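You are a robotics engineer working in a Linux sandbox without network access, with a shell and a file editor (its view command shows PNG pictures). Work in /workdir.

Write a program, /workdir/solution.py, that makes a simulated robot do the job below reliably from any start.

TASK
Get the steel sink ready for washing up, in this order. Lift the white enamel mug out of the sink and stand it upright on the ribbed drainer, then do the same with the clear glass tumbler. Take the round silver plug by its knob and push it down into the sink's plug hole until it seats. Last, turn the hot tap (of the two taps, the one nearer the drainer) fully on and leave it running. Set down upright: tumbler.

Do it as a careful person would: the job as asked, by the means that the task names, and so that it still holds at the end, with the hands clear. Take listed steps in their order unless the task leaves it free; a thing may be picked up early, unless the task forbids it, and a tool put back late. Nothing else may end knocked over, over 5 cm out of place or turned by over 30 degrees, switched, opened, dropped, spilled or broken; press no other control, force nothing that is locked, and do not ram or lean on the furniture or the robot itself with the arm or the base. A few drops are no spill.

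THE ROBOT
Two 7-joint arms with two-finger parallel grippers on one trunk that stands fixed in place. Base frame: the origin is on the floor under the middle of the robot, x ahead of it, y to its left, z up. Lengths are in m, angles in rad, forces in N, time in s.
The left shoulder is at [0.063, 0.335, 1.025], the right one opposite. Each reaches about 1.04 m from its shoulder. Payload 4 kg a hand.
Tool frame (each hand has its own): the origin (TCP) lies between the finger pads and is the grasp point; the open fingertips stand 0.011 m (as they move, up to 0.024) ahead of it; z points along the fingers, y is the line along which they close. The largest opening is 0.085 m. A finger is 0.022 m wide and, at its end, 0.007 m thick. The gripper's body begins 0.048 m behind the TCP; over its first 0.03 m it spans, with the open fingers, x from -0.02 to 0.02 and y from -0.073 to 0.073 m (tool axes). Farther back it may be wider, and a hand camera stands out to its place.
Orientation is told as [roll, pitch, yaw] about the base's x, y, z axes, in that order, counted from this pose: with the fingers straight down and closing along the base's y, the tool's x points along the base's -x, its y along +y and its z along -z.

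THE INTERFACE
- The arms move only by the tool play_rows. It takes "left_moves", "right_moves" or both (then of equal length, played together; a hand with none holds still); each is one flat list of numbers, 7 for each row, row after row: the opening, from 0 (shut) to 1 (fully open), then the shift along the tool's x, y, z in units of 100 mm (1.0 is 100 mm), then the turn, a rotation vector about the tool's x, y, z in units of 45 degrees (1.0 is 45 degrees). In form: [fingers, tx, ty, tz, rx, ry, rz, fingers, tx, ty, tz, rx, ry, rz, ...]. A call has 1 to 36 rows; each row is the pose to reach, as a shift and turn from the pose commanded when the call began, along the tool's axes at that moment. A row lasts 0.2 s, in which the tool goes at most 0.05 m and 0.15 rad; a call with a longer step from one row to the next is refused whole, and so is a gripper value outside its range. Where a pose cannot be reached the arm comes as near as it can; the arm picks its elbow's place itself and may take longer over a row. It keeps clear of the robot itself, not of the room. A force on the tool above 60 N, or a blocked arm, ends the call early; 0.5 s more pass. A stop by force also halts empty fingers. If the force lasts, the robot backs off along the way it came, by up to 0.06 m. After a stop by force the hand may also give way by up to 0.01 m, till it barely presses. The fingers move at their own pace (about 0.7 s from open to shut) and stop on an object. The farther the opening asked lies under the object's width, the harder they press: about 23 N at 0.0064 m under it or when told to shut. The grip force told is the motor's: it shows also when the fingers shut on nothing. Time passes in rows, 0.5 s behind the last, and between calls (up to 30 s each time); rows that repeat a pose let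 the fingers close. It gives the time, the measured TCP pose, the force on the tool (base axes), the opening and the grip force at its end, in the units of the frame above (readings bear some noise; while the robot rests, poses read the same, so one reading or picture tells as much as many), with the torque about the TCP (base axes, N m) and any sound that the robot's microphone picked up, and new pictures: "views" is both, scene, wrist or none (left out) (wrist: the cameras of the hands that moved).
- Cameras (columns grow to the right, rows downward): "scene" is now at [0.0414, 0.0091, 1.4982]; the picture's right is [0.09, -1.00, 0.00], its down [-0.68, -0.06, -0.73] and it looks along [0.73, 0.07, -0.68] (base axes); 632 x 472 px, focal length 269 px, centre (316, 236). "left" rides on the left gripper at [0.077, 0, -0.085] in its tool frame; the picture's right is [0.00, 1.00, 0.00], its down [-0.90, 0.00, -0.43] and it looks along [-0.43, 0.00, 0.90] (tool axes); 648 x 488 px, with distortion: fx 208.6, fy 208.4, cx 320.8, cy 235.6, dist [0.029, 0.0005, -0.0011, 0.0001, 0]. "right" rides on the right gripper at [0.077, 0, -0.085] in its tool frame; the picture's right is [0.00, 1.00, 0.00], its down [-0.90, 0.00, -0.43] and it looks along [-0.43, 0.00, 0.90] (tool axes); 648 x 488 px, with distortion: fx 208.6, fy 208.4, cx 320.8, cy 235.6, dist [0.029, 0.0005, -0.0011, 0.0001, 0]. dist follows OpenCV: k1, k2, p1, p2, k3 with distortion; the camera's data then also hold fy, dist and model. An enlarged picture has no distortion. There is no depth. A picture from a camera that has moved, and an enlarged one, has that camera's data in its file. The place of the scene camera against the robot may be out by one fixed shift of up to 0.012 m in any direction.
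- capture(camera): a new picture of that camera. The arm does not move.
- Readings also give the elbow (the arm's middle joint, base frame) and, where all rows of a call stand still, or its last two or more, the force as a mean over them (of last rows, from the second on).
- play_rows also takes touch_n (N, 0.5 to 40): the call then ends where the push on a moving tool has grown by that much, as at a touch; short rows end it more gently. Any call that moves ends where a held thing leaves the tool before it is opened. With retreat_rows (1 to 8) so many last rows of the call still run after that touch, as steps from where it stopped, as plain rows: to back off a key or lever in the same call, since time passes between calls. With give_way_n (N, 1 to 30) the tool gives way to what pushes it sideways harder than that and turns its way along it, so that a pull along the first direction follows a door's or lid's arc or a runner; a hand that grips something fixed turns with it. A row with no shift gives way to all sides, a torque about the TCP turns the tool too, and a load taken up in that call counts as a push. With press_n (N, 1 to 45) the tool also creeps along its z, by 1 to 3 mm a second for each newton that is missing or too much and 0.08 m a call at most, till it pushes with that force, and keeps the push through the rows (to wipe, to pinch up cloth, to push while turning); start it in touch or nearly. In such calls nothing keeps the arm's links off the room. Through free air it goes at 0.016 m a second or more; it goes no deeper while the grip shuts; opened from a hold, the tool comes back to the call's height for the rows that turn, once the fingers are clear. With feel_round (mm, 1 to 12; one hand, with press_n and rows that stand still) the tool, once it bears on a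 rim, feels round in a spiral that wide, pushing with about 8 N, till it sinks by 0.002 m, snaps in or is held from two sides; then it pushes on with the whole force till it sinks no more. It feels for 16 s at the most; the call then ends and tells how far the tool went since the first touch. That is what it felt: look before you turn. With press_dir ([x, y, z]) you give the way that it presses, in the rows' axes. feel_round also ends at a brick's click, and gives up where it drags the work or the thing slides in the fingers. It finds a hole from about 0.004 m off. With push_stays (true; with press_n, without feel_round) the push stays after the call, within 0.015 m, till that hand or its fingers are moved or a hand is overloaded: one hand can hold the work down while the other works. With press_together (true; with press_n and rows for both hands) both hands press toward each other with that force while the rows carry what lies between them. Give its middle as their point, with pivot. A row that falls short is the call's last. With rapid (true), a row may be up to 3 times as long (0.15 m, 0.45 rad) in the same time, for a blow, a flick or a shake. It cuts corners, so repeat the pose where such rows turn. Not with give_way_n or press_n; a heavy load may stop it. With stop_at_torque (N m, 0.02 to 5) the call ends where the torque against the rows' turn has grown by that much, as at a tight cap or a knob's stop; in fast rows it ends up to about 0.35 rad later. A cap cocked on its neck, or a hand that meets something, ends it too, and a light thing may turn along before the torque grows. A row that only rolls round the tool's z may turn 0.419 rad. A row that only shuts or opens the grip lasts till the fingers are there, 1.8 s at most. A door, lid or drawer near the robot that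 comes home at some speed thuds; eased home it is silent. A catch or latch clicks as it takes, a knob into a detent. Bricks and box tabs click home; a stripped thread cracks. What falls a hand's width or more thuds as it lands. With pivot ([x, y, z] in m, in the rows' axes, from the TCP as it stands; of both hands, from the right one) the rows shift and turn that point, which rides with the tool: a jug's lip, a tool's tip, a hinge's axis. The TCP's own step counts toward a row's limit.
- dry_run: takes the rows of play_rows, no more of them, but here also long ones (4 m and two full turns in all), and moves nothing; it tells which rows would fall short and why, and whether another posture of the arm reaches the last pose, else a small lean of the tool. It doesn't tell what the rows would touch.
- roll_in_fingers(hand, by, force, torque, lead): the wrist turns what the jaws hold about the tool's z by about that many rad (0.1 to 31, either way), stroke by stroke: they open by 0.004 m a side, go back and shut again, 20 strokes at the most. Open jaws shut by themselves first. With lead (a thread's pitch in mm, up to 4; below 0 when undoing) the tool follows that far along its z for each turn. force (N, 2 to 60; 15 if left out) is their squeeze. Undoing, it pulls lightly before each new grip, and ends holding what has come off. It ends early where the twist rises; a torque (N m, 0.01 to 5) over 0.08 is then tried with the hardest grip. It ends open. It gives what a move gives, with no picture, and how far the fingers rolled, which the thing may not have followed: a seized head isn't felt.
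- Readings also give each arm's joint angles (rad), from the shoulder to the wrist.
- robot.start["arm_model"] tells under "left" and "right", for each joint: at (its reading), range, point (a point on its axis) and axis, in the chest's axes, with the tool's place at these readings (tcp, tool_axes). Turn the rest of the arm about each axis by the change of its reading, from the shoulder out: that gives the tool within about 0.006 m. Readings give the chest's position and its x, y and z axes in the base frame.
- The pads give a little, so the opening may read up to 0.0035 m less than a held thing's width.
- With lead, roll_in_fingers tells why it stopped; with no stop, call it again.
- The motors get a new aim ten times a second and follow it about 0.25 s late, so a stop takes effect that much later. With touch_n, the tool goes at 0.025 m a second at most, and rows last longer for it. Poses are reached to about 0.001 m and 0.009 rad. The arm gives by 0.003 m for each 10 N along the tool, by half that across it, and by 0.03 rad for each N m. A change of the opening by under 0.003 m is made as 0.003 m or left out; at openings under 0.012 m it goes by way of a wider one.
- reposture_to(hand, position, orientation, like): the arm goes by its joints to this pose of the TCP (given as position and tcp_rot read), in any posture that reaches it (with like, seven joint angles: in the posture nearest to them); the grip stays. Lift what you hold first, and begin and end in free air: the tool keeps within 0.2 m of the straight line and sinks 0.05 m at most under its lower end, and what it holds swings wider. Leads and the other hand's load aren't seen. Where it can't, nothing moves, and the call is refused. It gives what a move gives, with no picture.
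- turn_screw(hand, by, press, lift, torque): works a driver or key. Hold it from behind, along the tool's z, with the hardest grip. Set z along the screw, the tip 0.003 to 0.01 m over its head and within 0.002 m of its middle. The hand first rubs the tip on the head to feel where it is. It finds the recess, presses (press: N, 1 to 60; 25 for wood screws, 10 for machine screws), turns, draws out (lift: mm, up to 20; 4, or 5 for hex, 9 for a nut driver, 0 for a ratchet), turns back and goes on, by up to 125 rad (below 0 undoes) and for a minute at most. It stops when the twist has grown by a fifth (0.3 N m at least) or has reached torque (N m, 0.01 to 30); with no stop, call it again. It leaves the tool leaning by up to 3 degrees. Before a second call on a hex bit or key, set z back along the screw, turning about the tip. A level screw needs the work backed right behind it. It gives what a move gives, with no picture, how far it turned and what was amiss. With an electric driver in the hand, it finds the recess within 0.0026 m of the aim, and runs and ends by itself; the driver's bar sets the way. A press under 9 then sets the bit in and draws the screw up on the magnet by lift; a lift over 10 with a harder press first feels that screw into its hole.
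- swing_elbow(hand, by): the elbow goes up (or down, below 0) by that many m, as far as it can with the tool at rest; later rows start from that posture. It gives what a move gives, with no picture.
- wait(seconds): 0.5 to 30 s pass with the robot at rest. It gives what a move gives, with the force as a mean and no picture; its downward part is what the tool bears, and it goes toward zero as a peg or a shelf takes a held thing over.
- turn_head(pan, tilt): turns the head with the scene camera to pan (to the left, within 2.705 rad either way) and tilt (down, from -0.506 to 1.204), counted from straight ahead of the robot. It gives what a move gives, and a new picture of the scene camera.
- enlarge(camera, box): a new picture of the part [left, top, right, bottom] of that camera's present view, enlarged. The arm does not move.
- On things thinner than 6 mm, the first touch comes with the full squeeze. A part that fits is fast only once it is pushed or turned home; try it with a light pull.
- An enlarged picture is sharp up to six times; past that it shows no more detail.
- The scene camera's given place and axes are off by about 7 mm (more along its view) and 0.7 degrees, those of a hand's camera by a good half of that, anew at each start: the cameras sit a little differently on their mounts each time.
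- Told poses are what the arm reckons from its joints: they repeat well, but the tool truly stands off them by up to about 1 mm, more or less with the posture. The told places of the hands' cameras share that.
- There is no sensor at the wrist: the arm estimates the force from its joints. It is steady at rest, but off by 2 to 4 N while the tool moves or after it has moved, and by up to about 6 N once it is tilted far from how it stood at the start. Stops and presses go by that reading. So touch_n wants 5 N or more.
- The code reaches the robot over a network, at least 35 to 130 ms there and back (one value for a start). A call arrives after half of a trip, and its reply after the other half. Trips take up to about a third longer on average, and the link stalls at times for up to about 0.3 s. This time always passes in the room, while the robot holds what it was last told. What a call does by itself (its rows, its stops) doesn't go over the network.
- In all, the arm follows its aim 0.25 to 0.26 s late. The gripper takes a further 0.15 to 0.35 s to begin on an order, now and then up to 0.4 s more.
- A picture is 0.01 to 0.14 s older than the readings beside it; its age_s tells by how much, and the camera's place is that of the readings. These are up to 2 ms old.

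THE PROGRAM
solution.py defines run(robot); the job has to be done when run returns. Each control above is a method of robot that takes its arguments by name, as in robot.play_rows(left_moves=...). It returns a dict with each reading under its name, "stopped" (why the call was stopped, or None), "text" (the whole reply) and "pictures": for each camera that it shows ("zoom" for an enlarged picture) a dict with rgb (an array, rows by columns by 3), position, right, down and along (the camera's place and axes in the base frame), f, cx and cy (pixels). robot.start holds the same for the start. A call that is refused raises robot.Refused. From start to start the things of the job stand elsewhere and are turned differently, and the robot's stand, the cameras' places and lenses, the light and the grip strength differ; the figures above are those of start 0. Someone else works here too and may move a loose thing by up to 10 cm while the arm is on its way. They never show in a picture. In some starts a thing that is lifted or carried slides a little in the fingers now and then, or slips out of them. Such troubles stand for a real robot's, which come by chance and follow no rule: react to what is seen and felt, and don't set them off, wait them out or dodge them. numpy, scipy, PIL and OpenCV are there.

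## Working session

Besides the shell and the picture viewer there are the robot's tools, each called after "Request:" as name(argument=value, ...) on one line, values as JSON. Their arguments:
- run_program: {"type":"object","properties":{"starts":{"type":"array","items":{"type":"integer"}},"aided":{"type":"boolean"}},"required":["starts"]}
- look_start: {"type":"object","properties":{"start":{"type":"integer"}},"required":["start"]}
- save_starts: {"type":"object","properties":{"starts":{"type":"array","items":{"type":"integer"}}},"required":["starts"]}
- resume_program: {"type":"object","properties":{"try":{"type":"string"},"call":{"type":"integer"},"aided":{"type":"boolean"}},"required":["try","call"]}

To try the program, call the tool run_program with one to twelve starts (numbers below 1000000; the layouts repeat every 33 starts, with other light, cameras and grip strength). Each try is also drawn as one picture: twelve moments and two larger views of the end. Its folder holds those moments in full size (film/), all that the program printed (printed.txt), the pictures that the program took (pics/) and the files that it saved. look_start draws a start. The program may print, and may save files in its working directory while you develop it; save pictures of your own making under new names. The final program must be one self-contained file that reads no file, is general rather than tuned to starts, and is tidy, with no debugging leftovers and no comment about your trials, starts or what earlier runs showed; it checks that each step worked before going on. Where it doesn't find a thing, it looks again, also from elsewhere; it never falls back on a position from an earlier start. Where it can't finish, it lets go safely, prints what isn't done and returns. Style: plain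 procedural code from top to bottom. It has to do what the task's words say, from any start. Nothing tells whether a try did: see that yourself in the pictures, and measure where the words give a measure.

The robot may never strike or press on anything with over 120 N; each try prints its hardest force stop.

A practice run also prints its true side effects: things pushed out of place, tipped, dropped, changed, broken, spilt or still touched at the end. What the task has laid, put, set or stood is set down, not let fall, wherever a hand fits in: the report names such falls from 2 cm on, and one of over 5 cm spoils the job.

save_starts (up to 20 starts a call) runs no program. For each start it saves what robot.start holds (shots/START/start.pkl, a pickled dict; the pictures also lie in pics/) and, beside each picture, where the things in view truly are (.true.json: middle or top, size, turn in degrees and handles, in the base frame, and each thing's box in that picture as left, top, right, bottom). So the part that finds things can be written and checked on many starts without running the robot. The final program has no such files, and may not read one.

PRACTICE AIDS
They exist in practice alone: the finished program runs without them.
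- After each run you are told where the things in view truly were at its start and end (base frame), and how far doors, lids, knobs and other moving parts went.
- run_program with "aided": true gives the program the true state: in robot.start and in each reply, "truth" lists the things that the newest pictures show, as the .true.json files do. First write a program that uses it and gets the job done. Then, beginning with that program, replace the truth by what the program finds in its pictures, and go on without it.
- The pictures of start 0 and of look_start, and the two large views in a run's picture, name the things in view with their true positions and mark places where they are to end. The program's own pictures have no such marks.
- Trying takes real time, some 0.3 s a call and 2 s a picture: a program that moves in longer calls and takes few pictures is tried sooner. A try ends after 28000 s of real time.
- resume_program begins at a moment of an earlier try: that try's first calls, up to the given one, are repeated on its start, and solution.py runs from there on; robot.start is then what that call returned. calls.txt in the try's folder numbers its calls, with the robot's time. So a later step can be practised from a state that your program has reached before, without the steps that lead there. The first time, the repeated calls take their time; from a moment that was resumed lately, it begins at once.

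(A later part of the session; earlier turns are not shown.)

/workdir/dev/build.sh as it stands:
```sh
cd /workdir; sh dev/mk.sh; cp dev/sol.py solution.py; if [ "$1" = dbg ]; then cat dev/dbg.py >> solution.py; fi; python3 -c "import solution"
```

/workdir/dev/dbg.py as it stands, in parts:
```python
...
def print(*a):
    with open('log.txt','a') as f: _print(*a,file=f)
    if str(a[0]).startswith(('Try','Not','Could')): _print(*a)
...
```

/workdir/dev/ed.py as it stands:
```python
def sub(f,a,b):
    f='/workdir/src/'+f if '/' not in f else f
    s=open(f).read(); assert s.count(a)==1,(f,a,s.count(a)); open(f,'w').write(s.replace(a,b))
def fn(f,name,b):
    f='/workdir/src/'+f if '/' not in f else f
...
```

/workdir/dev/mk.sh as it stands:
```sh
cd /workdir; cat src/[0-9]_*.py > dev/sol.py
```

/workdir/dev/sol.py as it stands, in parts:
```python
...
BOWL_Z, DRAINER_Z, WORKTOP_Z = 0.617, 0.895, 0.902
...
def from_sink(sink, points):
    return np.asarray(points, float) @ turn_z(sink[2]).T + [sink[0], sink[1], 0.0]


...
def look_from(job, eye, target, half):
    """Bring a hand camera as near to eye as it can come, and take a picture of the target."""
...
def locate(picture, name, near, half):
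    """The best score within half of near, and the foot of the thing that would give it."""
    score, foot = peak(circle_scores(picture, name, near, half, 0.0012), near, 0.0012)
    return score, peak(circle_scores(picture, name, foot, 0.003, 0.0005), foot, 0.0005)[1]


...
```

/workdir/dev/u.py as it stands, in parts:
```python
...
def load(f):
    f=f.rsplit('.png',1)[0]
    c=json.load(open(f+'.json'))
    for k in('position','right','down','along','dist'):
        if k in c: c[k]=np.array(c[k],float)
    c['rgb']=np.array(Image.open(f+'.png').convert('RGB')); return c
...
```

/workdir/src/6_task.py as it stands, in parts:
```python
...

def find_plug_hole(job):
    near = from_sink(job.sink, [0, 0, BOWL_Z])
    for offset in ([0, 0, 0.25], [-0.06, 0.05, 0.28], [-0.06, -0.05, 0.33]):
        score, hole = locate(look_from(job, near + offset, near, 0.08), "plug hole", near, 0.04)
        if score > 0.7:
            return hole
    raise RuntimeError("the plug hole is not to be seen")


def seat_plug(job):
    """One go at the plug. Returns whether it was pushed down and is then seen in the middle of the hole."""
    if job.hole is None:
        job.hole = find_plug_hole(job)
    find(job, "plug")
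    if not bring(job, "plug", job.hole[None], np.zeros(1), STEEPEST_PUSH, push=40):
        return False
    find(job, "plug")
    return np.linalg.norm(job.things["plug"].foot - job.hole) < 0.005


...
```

View /workdir/runs/021_start105/film.png

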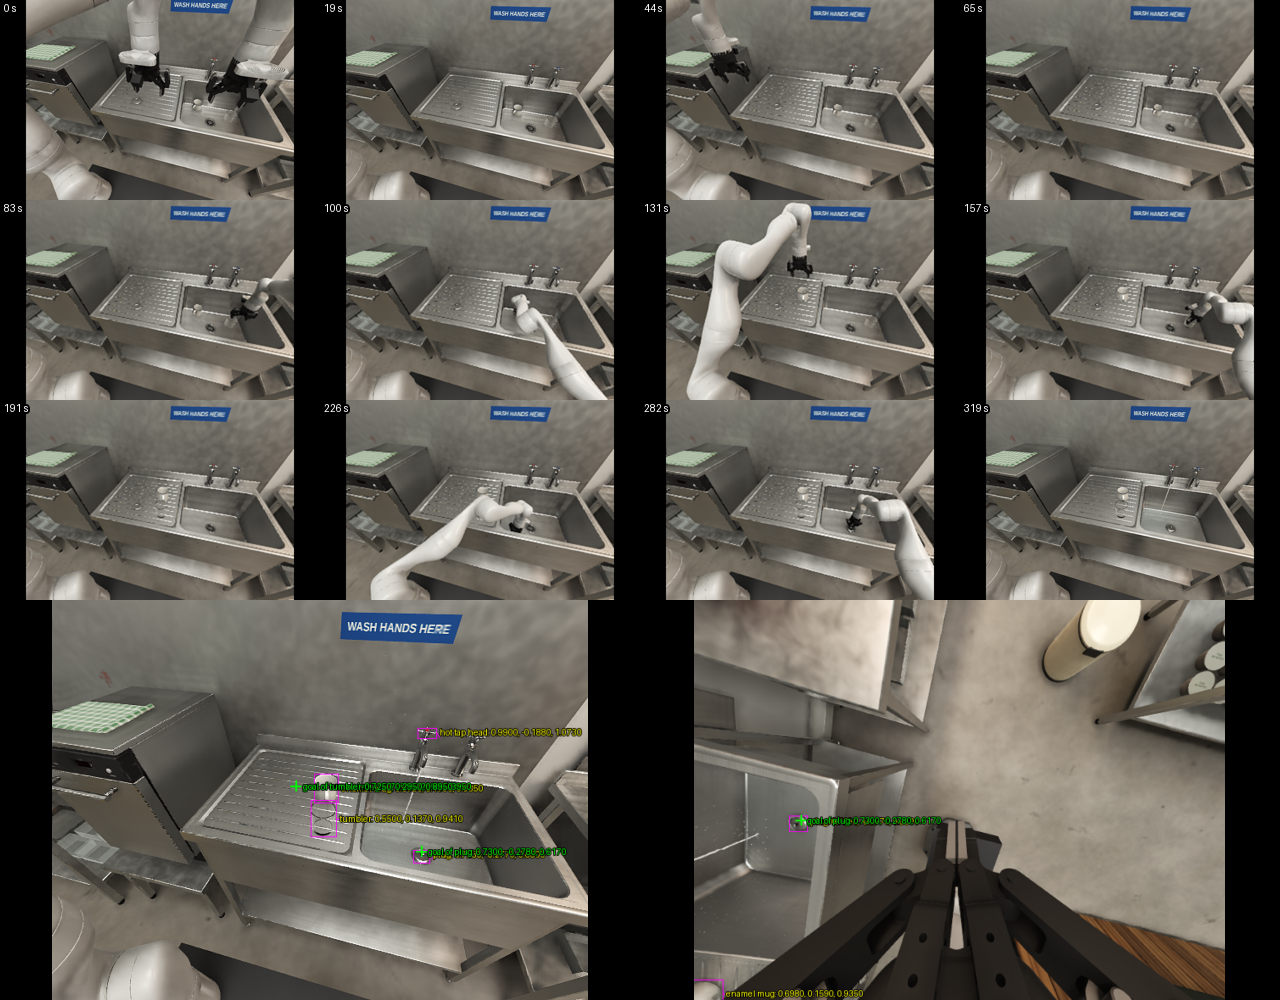

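Request:
run_program(starts=[112,113,114,115,116,117,118,119,120,121,122,123])

```text
start 112: the program ran to its end; ended at 228 s after 112 calls; force stops 0; side effects: none; picture: runs/022_start112/film.png
truly, at the start (base frame, m): enamel mug middle [0.716, -0.101, 0.657], turned 164.0 degrees; catering sink drainer top [0.725, 0.295, 0.895], turned -90.0 degrees; tumbler middle [0.704, -0.48, 0.663], turned 89.0 degrees; plug middle [0.511, 0.097, 0.908], turned 175.0 degrees; catering sink plug hole top [0.73, -0.278, 0.617], turned -90.0 degrees; hot tap head middle [0.99, -0.188, 1.073], turned to 0.0 degrees (shut 0.0, open 85.0)
truly, at the end (base frame, m): enamel mug middle [0.74, 0.173, 0.935], turned 172.0 degrees; catering sink drainer top [0.725, 0.295, 0.895], turned -90.0 degrees; tumbler middle [0.592, 0.259, 0.941], turned 165.0 degrees; plug middle [0.73, -0.277, 0.63], turned 135.0 degrees; catering sink plug hole top [0.73, -0.278, 0.617], turned -90.0 degrees; hot tap head middle [0.99, -0.188, 1.073], turned to 85.0 degrees (shut 0.0, open 85.0)
truly, parts that move: hot tap head turns from 0 (shut) to 85 (open) degrees: 0 at the start, 0 to 85 on the way, 85 at the end; cold tap head turns from 0 (shut) to 85 (open) degrees: 0 at the start, 0 to 0 on the way, 0 at the end

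start 113: the program ran to its end; ended at 267 s after 122 calls; force stops 0; side effects: none; picture: runs/022_start113/film.png
truly, at the start (base frame, m): enamel mug middle [0.6, -0.252, 0.657], turned -106.0 degrees; catering sink drainer top [0.725, 0.295, 0.895], turned -90.0 degrees; tumbler middle [0.88, -0.48, 0.663], turned -65.0 degrees; plug middle [0.556, 0.066, 0.908], turned 15.0 degrees; catering sink plug hole top [0.73, -0.278, 0.617], turned -90.0 degrees; hot tap head middle [0.99, -0.188, 1.073], turned to 0.0 degrees (shut 0.0, open 85.0)
truly, at the end (base frame, m): enamel mug middle [0.764, 0.279, 0.935], turned -65.0 degrees; catering sink drainer top [0.725, 0.295, 0.895], turned -90.0 degrees; tumbler middle [0.556, 0.294, 0.941], turned -35.0 degrees; plug middle [0.73, -0.278, 0.63], turned -26.0 degrees; catering sink plug hole top [0.73, -0.278, 0.617], turned -90.0 degrees; hot tap head middle [0.99, -0.188, 1.073], turned to 85.0 degrees (shut 0.0, open 85.0); glasswasher start button middle [0.482, 0.83, 1.061], slid to -0.0 (shut 0.0, open 0.002)
truly, parts that move: hot tap head turns from 0 (shut) to 85 (open) degrees: 0 at the start, 0 to 85 on the way, 85 at the end; glasswasher start button slides from 0 (shut) to 2 (open) mm: -0 at the start, -0 to -0 on the way, -0 at the end; cold tap head turns from 0 (shut) to 85 (open) degrees: 0 at the start, 0 to 0 on the way, 0 at the end

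start 114: the program ran to its end; ended at 235 s after 114 calls; force stops 0; side effects: none; picture: runs/022_start114/film.png
truly, at the start (base frame, m): enamel mug middle [0.826, -0.203, 0.657], turned 134.0 degrees; catering sink drainer top [0.725, 0.345, 0.895], turned -90.0 degrees; tumbler middle [0.643, -0.231, 0.663], turned 75.0 degrees; plug middle [0.6, 0.187, 0.908], turned 99.0 degrees; catering sink plug hole top [0.73, -0.228, 0.617], turned -90.0 degrees; hot tap head middle [0.99, -0.138, 1.073], turned to 0.0 degrees (shut 0.0, open 85.0)
truly, at the end (base frame, m): enamel mug middle [0.548, 0.341, 0.935], turned 165.0 degrees; catering sink drainer top [0.725, 0.345, 0.895], turned -90.0 degrees; tumbler middle [0.804, 0.302, 0.941], turned 109.0 degrees; plug middle [0.729, -0.227, 0.63], turned 83.0 degrees; catering sink plug hole top [0.73, -0.228, 0.617], turned -90.0 degrees; hot tap head middle [0.99, -0.138, 1.073], turned to 85.0 degrees (shut 0.0, open 85.0)
truly, parts that move: hot tap head turns from 0 (shut) to 85 (open) degrees: 0 at the start, 0 to 85 on the way, 85 at the end; cold tap head turns from 0 (shut) to 85 (open) degrees: 0 at the start, 0 to 0 on the way, 0 at the end

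start 115: the program ran to its end; ended at 281 s after 138 calls; force stops 0; side effects: none; picture: runs/022_start115/film.png
truly, at the start (base frame, m): enamel mug middle [0.656, -0.046, 0.657], turned 174.0 degrees; catering sink drainer top [0.725, 0.345, 0.895], turned -90.0 degrees; tumbler middle [0.575, -0.406, 0.663], turned -96.0 degrees; plug middle [0.497, 0.378, 0.908], turned -98.0 degrees; catering sink plug hole top [0.73, -0.228, 0.617], turned -90.0 degrees; hot tap head middle [0.99, -0.138, 1.073], turned to 0.0 degrees (shut 0.0, open 85.0)
truly, at the end (base frame, m): enamel mug middle [0.701, 0.258, 0.935], turned 173.0 degrees; catering sink drainer top [0.725, 0.345, 0.895], turned -90.0 degrees; tumbler middle [0.558, 0.183, 0.941], turned 12.0 degrees; plug middle [0.728, -0.229, 0.63], turned -159.0 degrees; catering sink plug hole top [0.73, -0.228, 0.617], turned -90.0 degrees; hot tap head middle [0.99, -0.138, 1.073], turned to 85.0 degrees (shut 0.0, open 85.0)
truly, parts that move: hot tap head turns from 0 (shut) to 85 (open) degrees: 0 at the start, 0 to 85 on the way, 85 at the end; cold tap head turns from 0 (shut) to 85 (open) degrees: 0 at the start, 0 to 0 on the way, 0 at the end

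start 116: the program ran to its end; ended at 373 s after 187 calls; force stops 0; side effects: none; picture: runs/022_start116/film.png
truly, at the start (base frame, m): enamel mug middle [0.638, -0.034, 0.657], turned -83.0 degrees; catering sink drainer top [0.725, 0.345, 0.895], turned -90.0 degrees; tumbler middle [0.779, -0.226, 0.663], turned 100.0 degrees; plug middle [0.67, 0.198, 0.908], turned -142.0 degrees; catering sink plug hole top [0.73, -0.228, 0.617], turned -90.0 degrees; hot tap head middle [0.99, -0.138, 1.073], turned to 0.0 degrees (shut 0.0, open 85.0)
truly, at the end (base frame, m): enamel mug middle [0.611, 0.383, 0.935], turned -3.0 degrees; catering sink drainer top [0.725, 0.345, 0.895], turned -90.0 degrees; tumbler middle [0.675, 0.501, 0.941], turned -104.0 degrees; plug middle [0.729, -0.228, 0.63], turned 178.0 degrees; catering sink plug hole top [0.73, -0.228, 0.617], turned -90.0 degrees; hot tap head middle [0.99, -0.138, 1.073], turned to 85.0 degrees (shut 0.0, open 85.0)
truly, parts that move: hot tap head turns from 0 (shut) to 85 (open) degrees: 0 at the start, 0 to 85 on the way, 85 at the end; cold tap head turns from 0 (shut) to 85 (open) degrees: 0 at the start, 0 to 0 on the way, 0 at the end
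Trying again: the mug is no longer where it was.

start 117: the program ran to its end; ended at 271 s after 134 calls; force stops 0; side effects: none; picture: runs/022_start117/film.png
truly, at the start (base frame, m): enamel mug middle [0.559, -0.326, 0.657], turned -98.0 degrees; catering sink drainer top [0.725, 0.345, 0.895], turned -90.0 degrees; tumbler middle [0.665, -0.283, 0.663], turned 84.0 degrees; plug middle [0.663, 0.184, 0.908], turned -113.0 degrees; catering sink plug hole top [0.73, -0.228, 0.617], turned -90.0 degrees; hot tap head middle [0.99, -0.138, 1.073], turned to 0.0 degrees (shut 0.0, open 85.0)
truly, at the end (base frame, m): enamel mug middle [0.801, 0.333, 0.935], turned -53.0 degrees; catering sink drainer top [0.725, 0.345, 0.895], turned -90.0 degrees; tumbler middle [0.59, 0.385, 0.941], turned 115.0 degrees; plug middle [0.727, -0.225, 0.63], turned -155.0 degrees; catering sink plug hole top [0.73, -0.228, 0.617], turned -90.0 degrees; hot tap head middle [0.99, -0.138, 1.073], turned to 85.0 degrees (shut 0.0, open 85.0)
truly, parts that move: hot tap head turns from 0 (shut) to 85 (open) degrees: 0 at the start, 0 to 85 on the way, 85 at the end; cold tap head turns from 0 (shut) to 85 (open) degrees: 0 at the start, 0 to 0 on the way, 0 at the end

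start 118: the program ran to its end; ended at 313 s after 164 calls; force stops 0; side effects: none; picture: runs/022_start118/film.png
truly, at the start (base frame, m): enamel mug middle [0.783, -0.253, 0.657], turned 158.0 degrees; catering sink drainer top [0.725, 0.395, 0.895], turned -90.0 degrees; tumbler middle [0.556, -0.061, 0.663], turned -76.0 degrees; plug middle [0.643, 0.263, 0.908], turned 170.0 degrees; catering sink plug hole top [0.73, -0.178, 0.617], turned -90.0 degrees; hot tap head middle [0.99, -0.088, 1.073], turned to 0.0 degrees (shut 0.0, open 85.0)
truly, at the end (base frame, m): enamel mug middle [0.785, 0.388, 0.935], turned -152.0 degrees; catering sink drainer top [0.725, 0.395, 0.895], turned -90.0 degrees; tumbler middle [0.639, 0.51, 0.941], turned -11.0 degrees; plug middle [0.73, -0.177, 0.63], turned 150.0 degrees; catering sink plug hole top [0.73, -0.178, 0.617], turned -90.0 degrees; hot tap head middle [0.99, -0.088, 1.073], turned to 85.0 degrees (shut 0.0, open 85.0)
truly, parts that move: hot tap head turns from 0 (shut) to 85 (open) degrees: 0 at the start, 0 to 85 on the way, 85 at the end; cold tap head turns from 0 (shut) to 85 (open) degrees: 0 at the start, 0 to 0 on the way, 0 at the end
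Trying again: the mug is no longer where it was.
Trying again: the mug has slid down to the fingertips.

start 119: the program ran to its end; ended at 275 s after 138 calls; force stops 0; side effects: none; picture: runs/022_start119/film.png
truly, at the start (base frame, m): enamel mug middle [0.802, -0.233, 0.657], turned -125.0 degrees; catering sink drainer top [0.725, 0.295, 0.895], turned -90.0 degrees; tumbler middle [0.542, -0.193, 0.663], turned 90.0 degrees; plug middle [0.596, 0.272, 0.908], turned -174.0 degrees; catering sink plug hole top [0.73, -0.278, 0.617], turned -90.0 degrees; hot tap head middle [0.99, -0.188, 1.073], turned to 0.0 degrees (shut 0.0, open 85.0)
truly, at the end (base frame, m): enamel mug middle [0.714, 0.12, 0.935], turned -91.0 degrees; catering sink drainer top [0.725, 0.295, 0.895], turned -90.0 degrees; tumbler middle [0.675, 0.45, 0.941], turned 142.0 degrees; plug middle [0.73, -0.275, 0.63], turned 154.0 degrees; catering sink plug hole top [0.73, -0.278, 0.617], turned -90.0 degrees; hot tap head middle [0.99, -0.188, 1.073], turned to 85.0 degrees (shut 0.0, open 85.0)
truly, parts that move: hot tap head turns from 0 (shut) to 85 (open) degrees: 0 at the start, 0 to 85 on the way, 85 at the end; glasswasher start button slides from 0 (shut) to 2 (open) mm: -0 at the start, -0 to -0 on the way, -0 at the end; cold tap head turns from 0 (shut) to 85 (open) degrees: 0 at the start, 0 to 0 on the way, 0 at the end

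start 120: the program ran to its end; ended at 312 s after 157 calls; force stops 0; side effects: none; picture: runs/022_start120/film.png
truly, at the start (base frame, m): enamel mug middle [0.726, -0.146, 0.657], turned 144.0 degrees; catering sink drainer top [0.725, 0.345, 0.895], turned -90.0 degrees; tumbler middle [0.85, -0.34, 0.663], turned 163.0 degrees; plug middle [0.547, 0.317, 0.908], turned 135.0 degrees; catering sink plug hole top [0.73, -0.228, 0.617], turned -90.0 degrees; hot tap head middle [0.99, -0.138, 1.073], turned to 0.0 degrees (shut 0.0, open 85.0)
truly, at the end (base frame, m): enamel mug middle [0.783, 0.308, 0.935], turned 164.0 degrees; catering sink drainer top [0.725, 0.345, 0.895], turned -90.0 degrees; tumbler middle [0.56, 0.178, 0.941], turned -145.0 degrees; plug middle [0.729, -0.227, 0.63], turned 85.0 degrees; catering sink plug hole top [0.73, -0.228, 0.617], turned -90.0 degrees; hot tap head middle [0.99, -0.138, 1.073], turned to 85.0 degrees (shut 0.0, open 85.0)
truly, parts that move: hot tap head turns from 0 (shut) to 85 (open) degrees: 0 at the start, 0 to 85 on the way, 85 at the end; cold tap head turns from 0 (shut) to 85 (open) degrees: 0 at the start, 0 to 0 on the way, 0 at the end
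Trying again: the tumbler is no longer where it was.

start 121: the program ran to its end; ended at 277 s after 135 calls; force stops 0; side effects: none; picture: runs/022_start121/film.png
truly, at the start (base frame, m): enamel mug middle [0.662, -0.135, 0.657], turned 111.0 degrees; catering sink drainer top [0.725, 0.395, 0.895], turned -90.0 degrees; tumbler middle [0.829, -0.203, 0.663], turned 170.0 degrees; plug middle [0.772, 0.207, 0.908], turned 174.0 degrees; catering sink plug hole top [0.73, -0.178, 0.617], turned -90.0 degrees; hot tap head middle [0.99, -0.088, 1.073], turned to 0.0 degrees (shut 0.0, open 85.0)
truly, at the end (base frame, m): enamel mug middle [0.696, 0.387, 0.935], turned 169.0 degrees; catering sink drainer top [0.725, 0.395, 0.895], turned -90.0 degrees; tumbler middle [0.549, 0.231, 0.941], turned -141.0 degrees; plug middle [0.73, -0.177, 0.63], turned 143.0 degrees; catering sink plug hole top [0.73, -0.178, 0.617], turned -90.0 degrees; hot tap head middle [0.99, -0.088, 1.073], turned to 85.0 degrees (shut 0.0, open 85.0)
truly, parts that move: hot tap head turns from 0 (shut) to 85 (open) degrees: 0 at the start, 0 to 85 on the way, 85 at the end; cold tap head turns from 0 (shut) to 85 (open) degrees: 0 at the start, 0 to 0 on the way, 0 at the end

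start 122: the program ran to its end; ended at 285 s after 135 calls; force stops 0; side effects: none; picture: runs/022_start122/film.png
truly, at the start (base frame, m): enamel mug middle [0.828, -0.107, 0.657], turned 53.0 degrees; catering sink drainer top [0.725, 0.395, 0.895], turned -90.0 degrees; tumbler middle [0.696, -0.3, 0.663], turned 62.0 degrees; plug middle [0.647, 0.16, 0.908], turned -99.0 degrees; catering sink plug hole top [0.73, -0.178, 0.617], turned -90.0 degrees; hot tap head middle [0.99, -0.088, 1.073], turned to 0.0 degrees (shut 0.0, open 85.0)
truly, at the end (base frame, m): enamel mug middle [0.83, 0.394, 0.935], turned 96.0 degrees; catering sink drainer top [0.725, 0.395, 0.895], turned -90.0 degrees; tumbler middle [0.554, 0.305, 0.941], turned 99.0 degrees; plug middle [0.726, -0.179, 0.63], turned -109.0 degrees; catering sink plug hole top [0.73, -0.178, 0.617], turned -90.0 degrees; hot tap head middle [0.99, -0.088, 1.073], turned to 85.0 degrees (shut 0.0, open 85.0)
truly, parts that move: hot tap head turns from 0 (shut) to 85 (open) degrees: 0 at the start, 0 to 85 on the way, 85 at the end; cold tap head turns from 0 (shut) to 85 (open) degrees: 0 at the start, 0 to 0 on the way, 0 at the end

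start 123: the program ran to its end; ended at 299 s after 153 calls; force stops 0; side effects: none; picture: runs/022_start123/film.png
truly, at the start (base frame, m): enamel mug middle [0.829, -0.168, 0.657], turned -89.0 degrees; catering sink drainer top [0.725, 0.345, 0.895], turned -90.0 degrees; tumbler middle [0.511, -0.42, 0.663], turned 166.0 degrees; plug middle [0.759, 0.301, 0.908], turned 145.0 degrees; catering sink plug hole top [0.73, -0.228, 0.617], turned -90.0 degrees; hot tap head middle [0.99, -0.138, 1.073], turned to 0.0 degrees (shut 0.0, open 85.0)
truly, at the end (base frame, m): enamel mug middle [0.565, 0.219, 0.935], turned -44.0 degrees; catering sink drainer top [0.725, 0.345, 0.895], turned -90.0 degrees; tumbler middle [0.597, 0.421, 0.941], turned -109.0 degrees; plug middle [0.734, -0.225, 0.63], turned 104.0 degrees; catering sink plug hole top [0.73, -0.228, 0.617], turned -90.0 degrees; hot tap head middle [0.99, -0.138, 1.073], turned to 85.0 degrees (shut 0.0, open 85.0)
truly, parts that move: hot tap head turns from 0 (shut) to 85 (open) degrees: 0 at the start, 0 to 85 on the way, 85 at the end; cold tap head turns from 0 (shut) to 85 (open) degrees: 0 at the start, 0 to 0 on the way, 0 at the end
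```

```bash
cd /workdir; for r in 123 117 122; do echo == $r; sed -n '/Done: stand the tumbler/,/Done: seat/p' runs/022_start$r/log.txt | grep -v "is_look_alike" | cut -c1-300; done
```

```text
== 123
Done: stand the tumbler on the drainer
  192 locate pic#100 plug hole [ 0.7283 -0.2246  0.617 ] 0.04 -> (1.015, [ 0.7324 -0.2253  0.617 ]) 
  198 locate pic#103 plug [0.7598 0.3035 0.895 ] 0.03 -> (0.8607, [0.7603 0.304  0.895 ]) 
  198 inspect plug [0.7598 0.3035 0.895 ] -> True {foot=[0.7603 0.304  0.895 ] handle=None}
  198 plan_carry plug [0.7603 0.304  0.895 ] [[ 0.7324 -0.2253  0.617 ]] [0.] 0.3 -> None 
  198 plan_carry plug [0.7603 0.304  0.895 ] arr(8, 3) [0.062  0.0677 0.0637 0.0707 0.0617 0.0686 0.0659 0.0643] 1.05 -> {cost=0.3605 hand=left held=[-0.0058  0.      0.0351] take=[0.7581 0.304  0.9305 0.     0.225  0.    ] put=[ 0.5964 -0.1638  0.6525 -0.6981  0.225   0.    ] spot=[ 0.598  -0.1652 
  200 locate pic#105 plug [0.7603 0.304  0.895 ] 0.02 -> (0.8913, [0.7596 0.3028 0.895 ]) 
  201 locate pic#107 plug [0.7596 0.3028 0.895 ] 0.02 -> (0.7823, [0.7596 0.3023 0.895 ]) 
  203 feel_toward [0.7574 0.3023 0.9305 0.     0.225  0.    ] 7 0.005 -> False at [ 0.7578  0.3025  0.9308 -0.0004  0.229   0.001 ] F [-0.9  0.1 -2.2] w 0.0439 el 1.297
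  205 set_fingers 0 -> None at [ 0.7577  0.3023  0.9306 -0.0004  0.229  -0.    ] F [-1.  -0.3 -2.3] w 0.0202 el 1.297
    carry 110 207 [0.7579, 0.3029, 0.9713] 0.0202 28.4
    carry 111 210 [0.687, 0.1153, 1.1006] 0.0202 28.9
    carry 112 215 [0.5967, -0.165, 0.693] 0.0202 28.2
    carry 113 218 [0.5972, -0.1648, 0.6587] 0.0202 28.9
  218 feel_toward [ 0.5964 -0.1638  0.6375 -0.6981  0.225   0.    ] 6 0.003 -> True at [ 0.5972 -0.1648  0.6587 -0.6966  0.225   0.    ] F [ 1.  -0.3 -0.6] w 0.0202 el 1.1409
    carry 114 220 [0.5968, -0.1644, 0.6587] 0.0202 29.2
  220 feel_toward [ 0.5964 -0.1638  0.6375 -0.6981  0.225   0.    ] 6 0.003 -> True at [ 0.5968 -0.1644  0.6587 -0.6966  0.225   0.    ] F [ 1.1 -1.1 -0.5] w 0.0202 el 1.1422
    carry 115 221 [0.5964, -0.1642, 0.6582] 0.0382 0.0
  221 set_fingers 0.038 -> None at [ 0.5964 -0.1642  0.6582 -0.6966  0.225   0.    ] F [ 1.  -1.1 -1.5] w 0.0382 el 1.1422
  223 feel_toward [ 0.5968 -0.1644  0.6887 -0.6966  0.225   0.    ] 20 0.005 -> False at [ 0.5969 -0.1644  0.6896 -0.6966  0.225   0.    ] F [-1.8 -1.1 -5. ] w 0.0382 el 1.1628
  226 set_fingers 0.044 -> None at [ 0.5968 -0.1644  0.7383 -0.6966  0.225   0.    ] F [-1.   0.5 -1.4] w 0.0439 el 1.192
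  229 set_fingers 0.085 -> None at [ 0.5662 -0.1111  0.7984 -1.0436  0.145  -0.002 ] F [-1.1 -1.6 -1.8] w 0.0853 el 1.2519
  229 locate pic#121 plug [ 0.5981 -0.1656  0.617 ] 0.03 -> (1.128, [ 0.5998 -0.1644  0.617 ]) 
  229 inspect plug [ 0.5981 -0.1656  0.617 ] -> True {foot=[ 0.5998 -0.1644  0.617 ] handle=None}
  229 plan_carry plug [ 0.5998 -0.1644  0.617 ] [[ 0.7324 -0.2253  0.617 ]] [0.] 0.3 -> {cost=0.06368 hand=right held=[-0.     0.     0.035] take=[ 0.5998 -0.1644  0.652   0.3491  0.      0.    ] put=[ 0.7324 -0.2253  0.652   0.3491  0.      0.    ] spot=[ 0.7324 -0.2253  0.617 ]} 
  245 locate pic#127 plug [ 0.5998 -0.1644  0.617 ] 0.02 -> (1.106, [ 0.5969 -0.1656  0.617 ]) 
  247 locate pic#129 plug [ 0.5969 -0.1656  0.617 ] 0.02 -> (1.091, [ 0.5969 -0.1651  0.617 ]) 
  249 feel_toward [ 0.5969 -0.1651  0.652   0.3491  0.      0.    ] 7 0.005 -> False at [ 0.5966 -0.1652  0.6521  0.3476  0.002  -0.003 ] F [-1.4 -0.7 -0.7] w 0.0439 el 1.2149
  251 set_fingers 0 -> None at [ 0.5969 -0.1652  0.6519  0.3476 -0.004  -0.001 ] F [-2.1 -0.9 -1. ] w 0.0209 el 1.214
    carry 132 253 [0.5965, -0.1648, 0.6928] 0.0209 28.9
    carry 133 255 [0.7324, -0.2258, 0.6908] 0.0209 28.8
    carry 134 259 [0.7341, -0.2247, 0.6519] 0.0209 28.5
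  259 feel_toward [ 0.7324 -0.2253  0.637   0.3491  0.      0.    ] 6 0.003 -> True at [ 0.7341 -0.2247  0.6519  0.3486  0.004  -0.005 ] F [ 0.9 -1.4 -0.4] w 0.0209 el 1.12
    carry 135 263 [0.7351, -0.2245, 0.6485] 0.0205 29.3
  263 feel_toward [ 0.7341 -0.2247  0.6019  0.3486  0.004  -0.005 ] 40 0.002 -> True at [ 0.7351 -0.2245  0.6485  0.3526  0.003  -0.002 ] F [-4.  -2.2  4.6] w 0.0205 el 1.116
    carry 136 264 [0.7349, -0.2245, 0.6483] 0.0382 0.1
  264 set_fingers 0.038 -> None at [ 0.7349 -0.2245  0.6483  0.3526  0.003  -0.002 ] F [-1.2 -1.4  0.5] w 0.0382 el 1.116
  266 feel_toward [ 0.7351 -0.2245  0.6785  0.3526  0.003  -0.002 ] 20 0.005 -> False at [ 0.7358 -0.2241  0.6785  0.3526  0.003  -0.002 ] F [-1.9  0.3 -1.4] w 0.0382 el 1.1361
  271 set_fingers 0.085 -> None at [ 0.6577 -0.2266  0.8087  0.0056 -0.002   0.003 ] F [-2.1  0.2 -0.4] w 0.0853 el 1.2759
  271 locate pic#141 plug [ 0.735  -0.2245  0.617 ] 0.03 -> (1.037, [ 0.7343 -0.224   0.617 ]) 
  271 inspect plug [ 0.735  -0.2245  0.617 ] -> True {foot=[ 0.7343 -0.224   0.617 ] handle=None}
Done: seat the plug
== 117
Done: stand the tumbler on the drainer
  162 locate pic#80 plug hole [ 0.7201 -0.2289  0.617 ] 0.04 -> (1.022, [ 0.7278 -0.2248  0.617 ]) 
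  168 locate pic#83 plug [0.6603 0.1852 0.895 ] 0.03 -> (0.8567, [0.6603 0.1852 0.895 ]) 
  168 inspect plug [0.6603 0.1852 0.895 ] -> True {foot=[0.6603 0.1852 0.895 ] handle=None}
  168 plan_carry plug [0.6603 0.1852 0.895 ] [[ 0.7278 -0.2248  0.617 ]] [0.] 0.3 -> None 
  168 plan_carry plug [0.6603 0.1852 0.895 ] arr(12, 3) arr(12,) 1.05 -> {cost=0.0925 hand=left held=[-0.     0.     0.035] take=[ 0.6603  0.1852  0.93   -0.1745  0.      0.    ] put=[ 0.5897 -0.0792  0.652  -0.6981  0.      0.    ] spot=[ 0.5897 -0.0792  0.617 ]} 
  170 locate pic#85 plug [0.6603 0.1852 0.895 ] 0.02 -> (0.821, [0.662  0.1852 0.895 ]) 
  171 locate pic#87 plug [0.662  0.1852 0.895 ] 0.02 -> (0.8441, [0.6627 0.1845 0.895 ]) 
  174 feel_toward [ 0.6627  0.1845  0.93   -0.1745  0.      0.    ] 7 0.005 -> False at [ 0.6624  0.185   0.93   -0.1726 -0.002   0.002 ] F [ 0.4 -1.2  0.2] w 0.044 el 1.3059
  175 set_fingers 0 -> None at [ 0.6624  0.1849  0.9299 -0.1726 -0.002   0.002 ] F [ 0.6 -1.6  0.5] w 0.0204 el 1.3059
    carry 90 177 [0.6622, 0.1853, 0.9698] 0.0204 23.4
    carry 91 180 [0.5592, 0.1104, 1.0307] 0.0204 24.0
    carry 92 183 [0.59, -0.0793, 0.8998] 0.0204 23.9
    carry 93 186 [0.589, -0.0789, 0.6936] 0.0204 24.0
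    carry 94 190 [0.5896, -0.0789, 0.6517] 0.0201 23.4
  190 feel_toward [ 0.5897 -0.0792  0.637  -0.6981  0.      0.    ] 6 0.003 -> True at [ 0.5896 -0.0789  0.6517 -0.7056 -0.     -0.002 ] F [-0.1 -1.3  0. ] w 0.0201 el 1.1331
    carry 95 191 [0.5897, -0.079, 0.6517] 0.0381 0.0
  191 set_fingers 0.038 -> None at [ 0.5897 -0.079   0.6517 -0.7056 -0.     -0.002 ] F [ 0.3 -1.6  0. ] w 0.0381 el 1.1331
  194 feel_toward [ 0.5896 -0.0789  0.6817 -0.7056 -0.     -0.002 ] 20 0.005 -> False at [ 0.5898 -0.0794  0.6818 -0.7056 -0.     -0.002 ] F [ 0.7 -0.8  0.5] w 0.0381 el 1.154
  197 set_fingers 0.044 -> None at [ 0.5895 -0.0784  0.7305 -0.7056 -0.     -0.002 ] F [ 1.5 -0.3  0.4] w 0.044 el 1.184
  201 set_fingers 0.085 -> None at [ 0.5523 -0.08    0.8093  0.0066  0.002   0.007 ] F [-0.4 -0.7  0.2] w 0.0848 el 1.2489
  201 locate pic#101 plug [ 0.5897 -0.0791  0.617 ] 0.03 -> (1.068, [ 0.588  -0.0779  0.617 ]) 
  201 inspect plug [ 0.5897 -0.0791  0.617 ] -> True {foot=[ 0.588  -0.0779  0.617 ] handle=None}
  201 plan_carry plug [ 0.588  -0.0779  0.617 ] [[ 0.7278 -0.2248  0.617 ]] [0.] 0.3 -> {cost=0.07041 hand=right held=[-0.     0.     0.035] take=[ 0.588  -0.0779  0.652   0.5236  0.      0.    ] put=[ 0.7278 -0.2248  0.652   0.3491  0.      0.    ] spot=[ 0.7278 -0.2248  0.617 ]} 
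  218 locate pic#108 plug [ 0.588  -0.0779  0.617 ] 0.02 -> (0.9972, [ 0.5916 -0.0798  0.617 ]) 
  220 locate pic#110 plug [ 0.5916 -0.0798  0.617 ] 0.02 -> (1.015, [ 0.5916 -0.0798  0.617 ]) 
  222 feel_toward [ 0.5916 -0.0798  0.652   0.5236  0.      0.    ] 7 0.005 -> False at [ 0.5916 -0.08    0.652   0.5216  0.004   0.002 ] F [ 1.  -3.9  0.5] w 0.0444 el 1.1977
  223 set_fingers 0 -> None at [ 0.5916 -0.0789  0.6525  0.5216  0.002  -0.005 ] F [ 1.2 -4.7 -0.4] w 0.0204 el 1.1983
    carry 113 225 [0.5914, -0.0798, 0.6925] 0.0204 23.9
    carry 114 228 [0.7275, -0.2243, 0.69] 0.0204 24.0
    carry 115 232 [0.7291, -0.2246, 0.6524] 0.0204 23.6
  232 feel_toward [ 0.7278 -0.2248  0.637   0.3491  0.      0.    ] 6 0.003 -> True at [ 0.7291 -0.2246  0.6524  0.3496 -0.      0.002 ] F [ 1.2 -3.3 -0.2] w 0.0204 el 1.124
    carry 116 236 [0.7293, -0.2246, 0.6482] 0.0201 23.9
  236 feel_toward [ 0.7291 -0.2246  0.6024  0.3496 -0.      0.002 ] 40 0.002 -> True at [ 0.7293 -0.2246  0.6482  0.3516  0.002   0.    ] F [ 0.5 -4.3  2.6] w 0.0201 el 1.1211
    carry 117 237 [0.7277, -0.2253, 0.6471] 0.0381 0.1
  237 set_fingers 0.038 -> None at [ 0.7277 -0.2253  0.6471  0.3516  0.002   0.    ] F [ 0.4 -3.3 -1.3] w 0.0381 el 1.1211
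  239 feel_toward [ 0.7293 -0.2246  0.6782  0.3516  0.002   0.    ] 20 0.005 -> False at [ 0.7302 -0.2239  0.6784  0.3516  0.002   0.    ] F [ 1.3 -3.5 -0.8] w 0.0376 el 1.141
  244 set_fingers 0.085 -> None at [ 0.6506 -0.227   0.8085  0.0016 -0.007   0.002 ] F [-0.4 -0.9  0.1] w 0.0852 el 1.2811
  244 locate pic#122 plug [ 0.7278 -0.2253  0.617 ] 0.03 -> (0.9192, [ 0.7268 -0.2248  0.617 ]) 
  244 inspect plug [ 0.7278 -0.2253  0.617 ] -> True {foot=[ 0.7268 -0.2248  0.617 ] handle=None}
Done: seat the plug
== 122
Done: stand the tumbler on the drainer
  182 locate pic#84 plug hole [ 0.7164 -0.1829  0.617 ] 0.04 -> (0.9845, [ 0.728  -0.1786  0.617 ]) 
  186 locate pic#86 plug [0.6451 0.1579 0.895 ] 0.03 -> (0.8511, [0.6458 0.1579 0.895 ]) 
  186 inspect plug [0.6451 0.1579 0.895 ] -> True {foot=[0.6458 0.1579 0.895 ] handle=None}
  186 plan_carry plug [0.6458 0.1579 0.895 ] [[ 0.728  -0.1786  0.617 ]] [0.] 0.3 -> None 
  186 plan_carry plug [0.6458 0.1579 0.895 ] arr(8, 3) [0.0666 0.0647 0.0594 0.0624 0.0661 0.0629 0.0577 0.0659] 1.05 -> {cost=0.0812 hand=left held=[-0.     0.     0.035] take=[ 0.6458  0.1579  0.93   -0.3491  0.      0.    ] put=[ 0.5881 -0.0313  0.652  -0.3491  0.      0.    ] spot=[ 0.5881 -0.03
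  188 locate pic#88 plug [0.6458 0.1579 0.895 ] 0.02 -> (0.8357, [0.6465 0.1584 0.895 ]) 
  190 locate pic#90 plug [0.6465 0.1584 0.895 ] 0.02 -> (0.8532, [0.647  0.1589 0.895 ]) 
  193 feel_toward [ 0.647   0.1589  0.93   -0.3491  0.      0.    ] 7 0.005 -> False at [ 0.6472  0.1597  0.9313 -0.3486 -0.      0.    ] F [0.1 0.3 0.4] w 0.044 el 1.3119
  194 set_fingers 0 -> None at [ 0.6474  0.1591  0.9306 -0.3486 -0.      0.    ] F [ 0.4  0.9 -0.1] w 0.0205 el 1.3121
    carry 93 196 [0.6477, 0.1596, 0.9712] 0.0205 44.0
    carry 94 199 [0.5875, -0.032, 1.0299] 0.0205 43.5
    carry 95 202 [0.5881, -0.0311, 0.6917] 0.0205 43.7
    carry 96 206 [0.588, -0.0311, 0.6524] 0.0205 43.8
  206 feel_toward [ 0.5881 -0.0313  0.637  -0.3491  0.      0.    ] 6 0.003 -> True at [ 0.588  -0.0311  0.6524 -0.3466 -0.      0.    ] F [-0.5  0.3 -0.3] w 0.0205 el 1.161
    carry 97 208 [0.588, -0.0313, 0.6525] 0.0376 0.0
  208 set_fingers 0.038 -> None at [ 0.588  -0.0313  0.6525 -0.3466 -0.      0.    ] F [-0.3  0.1  0.1] w 0.0376 el 1.161
  209 feel_toward [ 0.588  -0.0311  0.6824 -0.3466  0.      0.    ] 20 0.005 -> False at [ 0.5877 -0.0312  0.6826 -0.3486 -0.      0.    ] F [ 0.9 -0.6 -1.3] w 0.0376 el 1.1818
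  212 set_fingers 0.044 -> None at [ 0.5878 -0.0314  0.7324 -0.3486 -0.      0.    ] F [ 0.   0.9 -1.3] w 0.0449 el 1.2119
  215 set_fingers 0.085 -> None at [ 0.5514 -0.0305  0.809  -0.0136 -0.002   0.    ] F [ 0.7 -0.6 -1.1] w 0.0847 el 1.2729
  215 locate pic#103 plug [ 0.588  -0.0313  0.617 ] 0.03 -> (1.068, [ 0.5868 -0.0325  0.617 ]) 
  215 inspect plug [ 0.588  -0.0313  0.617 ] -> True {foot=[ 0.5868 -0.0325  0.617 ] handle=None}
  215 plan_carry plug [ 0.5868 -0.0325  0.617 ] [[ 0.728  -0.1786  0.617 ]] [0.] 0.3 -> {cost=0.06232 hand=right held=[-0.     0.     0.035] take=[ 0.5868 -0.0325  0.652   0.5236  0.      0.    ] put=[ 0.728  -0.1786  0.652   0.3491  0.      0.    ] spot=[ 0.728  -0.1786  0.617 ]} 
  231 locate pic#109 plug [ 0.5868 -0.0325  0.617 ] 0.02 -> (1, [ 0.5897 -0.0301  0.617 ]) 
  233 locate pic#111 plug [ 0.5897 -0.0301  0.617 ] 0.02 -> (0.9985, [ 0.5892 -0.0306  0.617 ]) 
  235 feel_toward [ 0.5892 -0.0306  0.652   0.5236  0.      0.    ] 7 0.005 -> False at [ 0.5898 -0.0306  0.6526  0.5236  0.004  -0.002 ] F [-0.4 -0.1  0.7] w 0.044 el 1.1871
  236 set_fingers 0 -> None at [ 0.5896 -0.0307  0.6521  0.5236  0.004  -0.002 ] F [-0.4 -0.7  0.7] w 0.0209 el 1.187
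    carry 114 238 [0.5899, -0.0309, 0.6926] 0.0209 44.0
    carry 115 241 [0.7274, -0.1785, 0.6919] 0.0209 43.5
    carry 116 245 [0.7283, -0.1782, 0.652] 0.0209 43.7
  245 feel_toward [ 0.728  -0.1786  0.637   0.3491  0.      0.    ] 6 0.003 -> True at [ 0.7283 -0.1782  0.652   0.3416  0.002  -0.002 ] F [-1.  -0.8  1. ] w 0.0209 el 1.1152
    carry 117 249 [0.7299, -0.1776, 0.648] 0.0209 43.9
  249 feel_toward [ 0.7283 -0.1782  0.602   0.3416  0.002  -0.002 ] 40 0.002 -> True at [ 0.7299 -0.1776  0.648   0.3436 -0.002  -0.    ] F [-3.8 -0.9  4.5] w 0.0209 el 1.1089
    carry 118 250 [0.7298, -0.1777, 0.6478] 0.0381 0.0
  250 set_fingers 0.038 -> None at [ 0.7298 -0.1777  0.6478  0.3416 -0.     -0.002 ] F [-1.1 -0.1  1.1] w 0.0381 el 1.11
  252 feel_toward [ 0.7299 -0.1776  0.678   0.3436 -0.002  -0.    ] 20 0.005 -> False at [ 0.7308 -0.1776  0.6771  0.3416 -0.     -0.002 ] F [-0.4 -0.5  0.1] w 0.0381 el 1.129
  257 set_fingers 0.085 -> None at [ 0.6524 -0.178   0.8091 -0.0036 -0.002   0.005 ] F [ 0.5 -0.9  0.4] w 0.0847 el 1.275
  257 locate pic#123 plug [ 0.7298 -0.1778  0.617 ] 0.03 -> (0.9927, [ 0.7286 -0.179   0.617 ]) 
  257 inspect plug [ 0.7298 -0.1778  0.617 ] -> True {foot=[ 0.7286 -0.179   0.617 ] handle=None}
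Done: seat the plug
```

```bash
cd /workdir && ls shots | tr '\n' ' '; ls shots/3 shots/3/pics; python3 - <<'E'
import json,glob
t=json.load(open(glob.glob('shots/3/pics/*scene*.true.json')[0]))
for x in (t if isinstance(t,list) else t.get('things',t)): print(x)
E
cat dev/ed.py
```

```text
0 1 10 11 12 13 14 15 16 17 18 19 2 20 21 22 23 24 25 26 27 28 29 3 30 31 32 33 4 45 5 6 7 78 8 9 shots/3:
pics
start.pkl

shots/3/pics:
000_left.json
000_left.png
000_left.true.json
000_right.json
000_right.png
000_right.true.json
000_scene.json
000_scene.png
000_scene.true.json
{'name': 'enamel mug', 'centre': [0.797, -0.01, 0.657], 'size': [0.118, 0.086, 0.08], 'yaw': 140.0, 'tilt': 0, 'foot_top_z': [0.617, 0.697], 'handles': [[0.754, 0.027, 0.668]], 'box': [356, 271, 381, 298]}
{'name': 'catering sink drainer', 'top': [0.725, 0.445, 0.895], 'size': [0.509, 0.51], 'yaw': -90.0}
{'name': 'tumbler', 'centre': [0.862, -0.363, 0.663], 'size': [0.08, 0.078, 0.092], 'yaw': 53.0, 'tilt': 0, 'foot_top_z': [0.617, 0.709], 'box': [441, 275, 467, 303]}
{'name': 'plug', 'centre': [0.72, 0.374, 0.908], 'size': [0.068, 0.068, 0.027], 'yaw': -137.0, 'tilt': 0, 'foot_top_z': [0.895, 0.922], 'handles': [[0.72, 0.374, 0.917]], 'box': [259, 235, 273, 247]}
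{'name': 'catering sink plug hole', 'top': [0.73, -0.128, 0.617], 'size': [0.024, 0.024], 'yaw': -90.0}
{'name': 'hot tap head', 'centre': [0.99, -0.038, 1.073], 'handles': [[0.99, -0.038, 1.076]], 'moves': 'turns', 'axis': [0.0, 0.0, 1.0], 'pivot': [0.99, -0.038, 1.054], 'now': 0.0, 'shut_open': [0.0, 85.0], 'box': [382, 171, 401, 183]}
def sub(f,a,b):
    f='/workdir/src/'+f if '/' not in f else f
    s=open(f).read(); assert s.count(a)==1,(f,a,s.count(a)); open(f,'w').write(s.replace(a,b))
def fn(f,name,b):
    f='/workdir/src/'+f if '/' not in f else f
    s=open(f).read(); i=s.index('def '+name+'('); j=s.find('\n\n\n',i)
    open(f,'w').write(s[:i]+b.strip('\n')+(s[j:] if j>0 else '\n\n') if b else s[:i]+s[j+3:])
```

```bash
cd /workdir && python3 - <<'E'
import sys; sys.path.insert(0,'dev')
from ed import *
fn('6_task.py','find_plug_hole','''
def measure(job, name, near):
    """The middle of the plug or of its hole as seen from close by, where the camera is truest."""
    score, middle = locate(look_from(job, near + [0, 0, 0.145], near, 0.055), name, near, 0.012)
    if score < 0.6:
        raise RuntimeError(f"the {name} does not show from close by")
    return middle


def find_plug_hole(job):
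    near = from_sink(job.sink, [0, 0, BOWL_Z])
    for offset in ([0, 0, 0.25], [-0.06, 0.05, 0.28], [-0.06, -0.05, 0.33]):
        score, hole = locate(look_from(job, near + offset, near, 0.08), "plug hole", near, 0.04)
        if score > 0.7:
            return measure(job, "plug hole", hole)
    raise RuntimeError("the plug hole is not to be seen")
''')
sub('6_task.py','''    return np.linalg.norm(job.things["plug"].foot - job.hole) < 0.005''','''    return np.linalg.norm(measure(job, "plug", job.things["plug"].foot) - job.hole) < 0.004''')
E
sh dev/build.sh dbg
```

```text
(no output)
```

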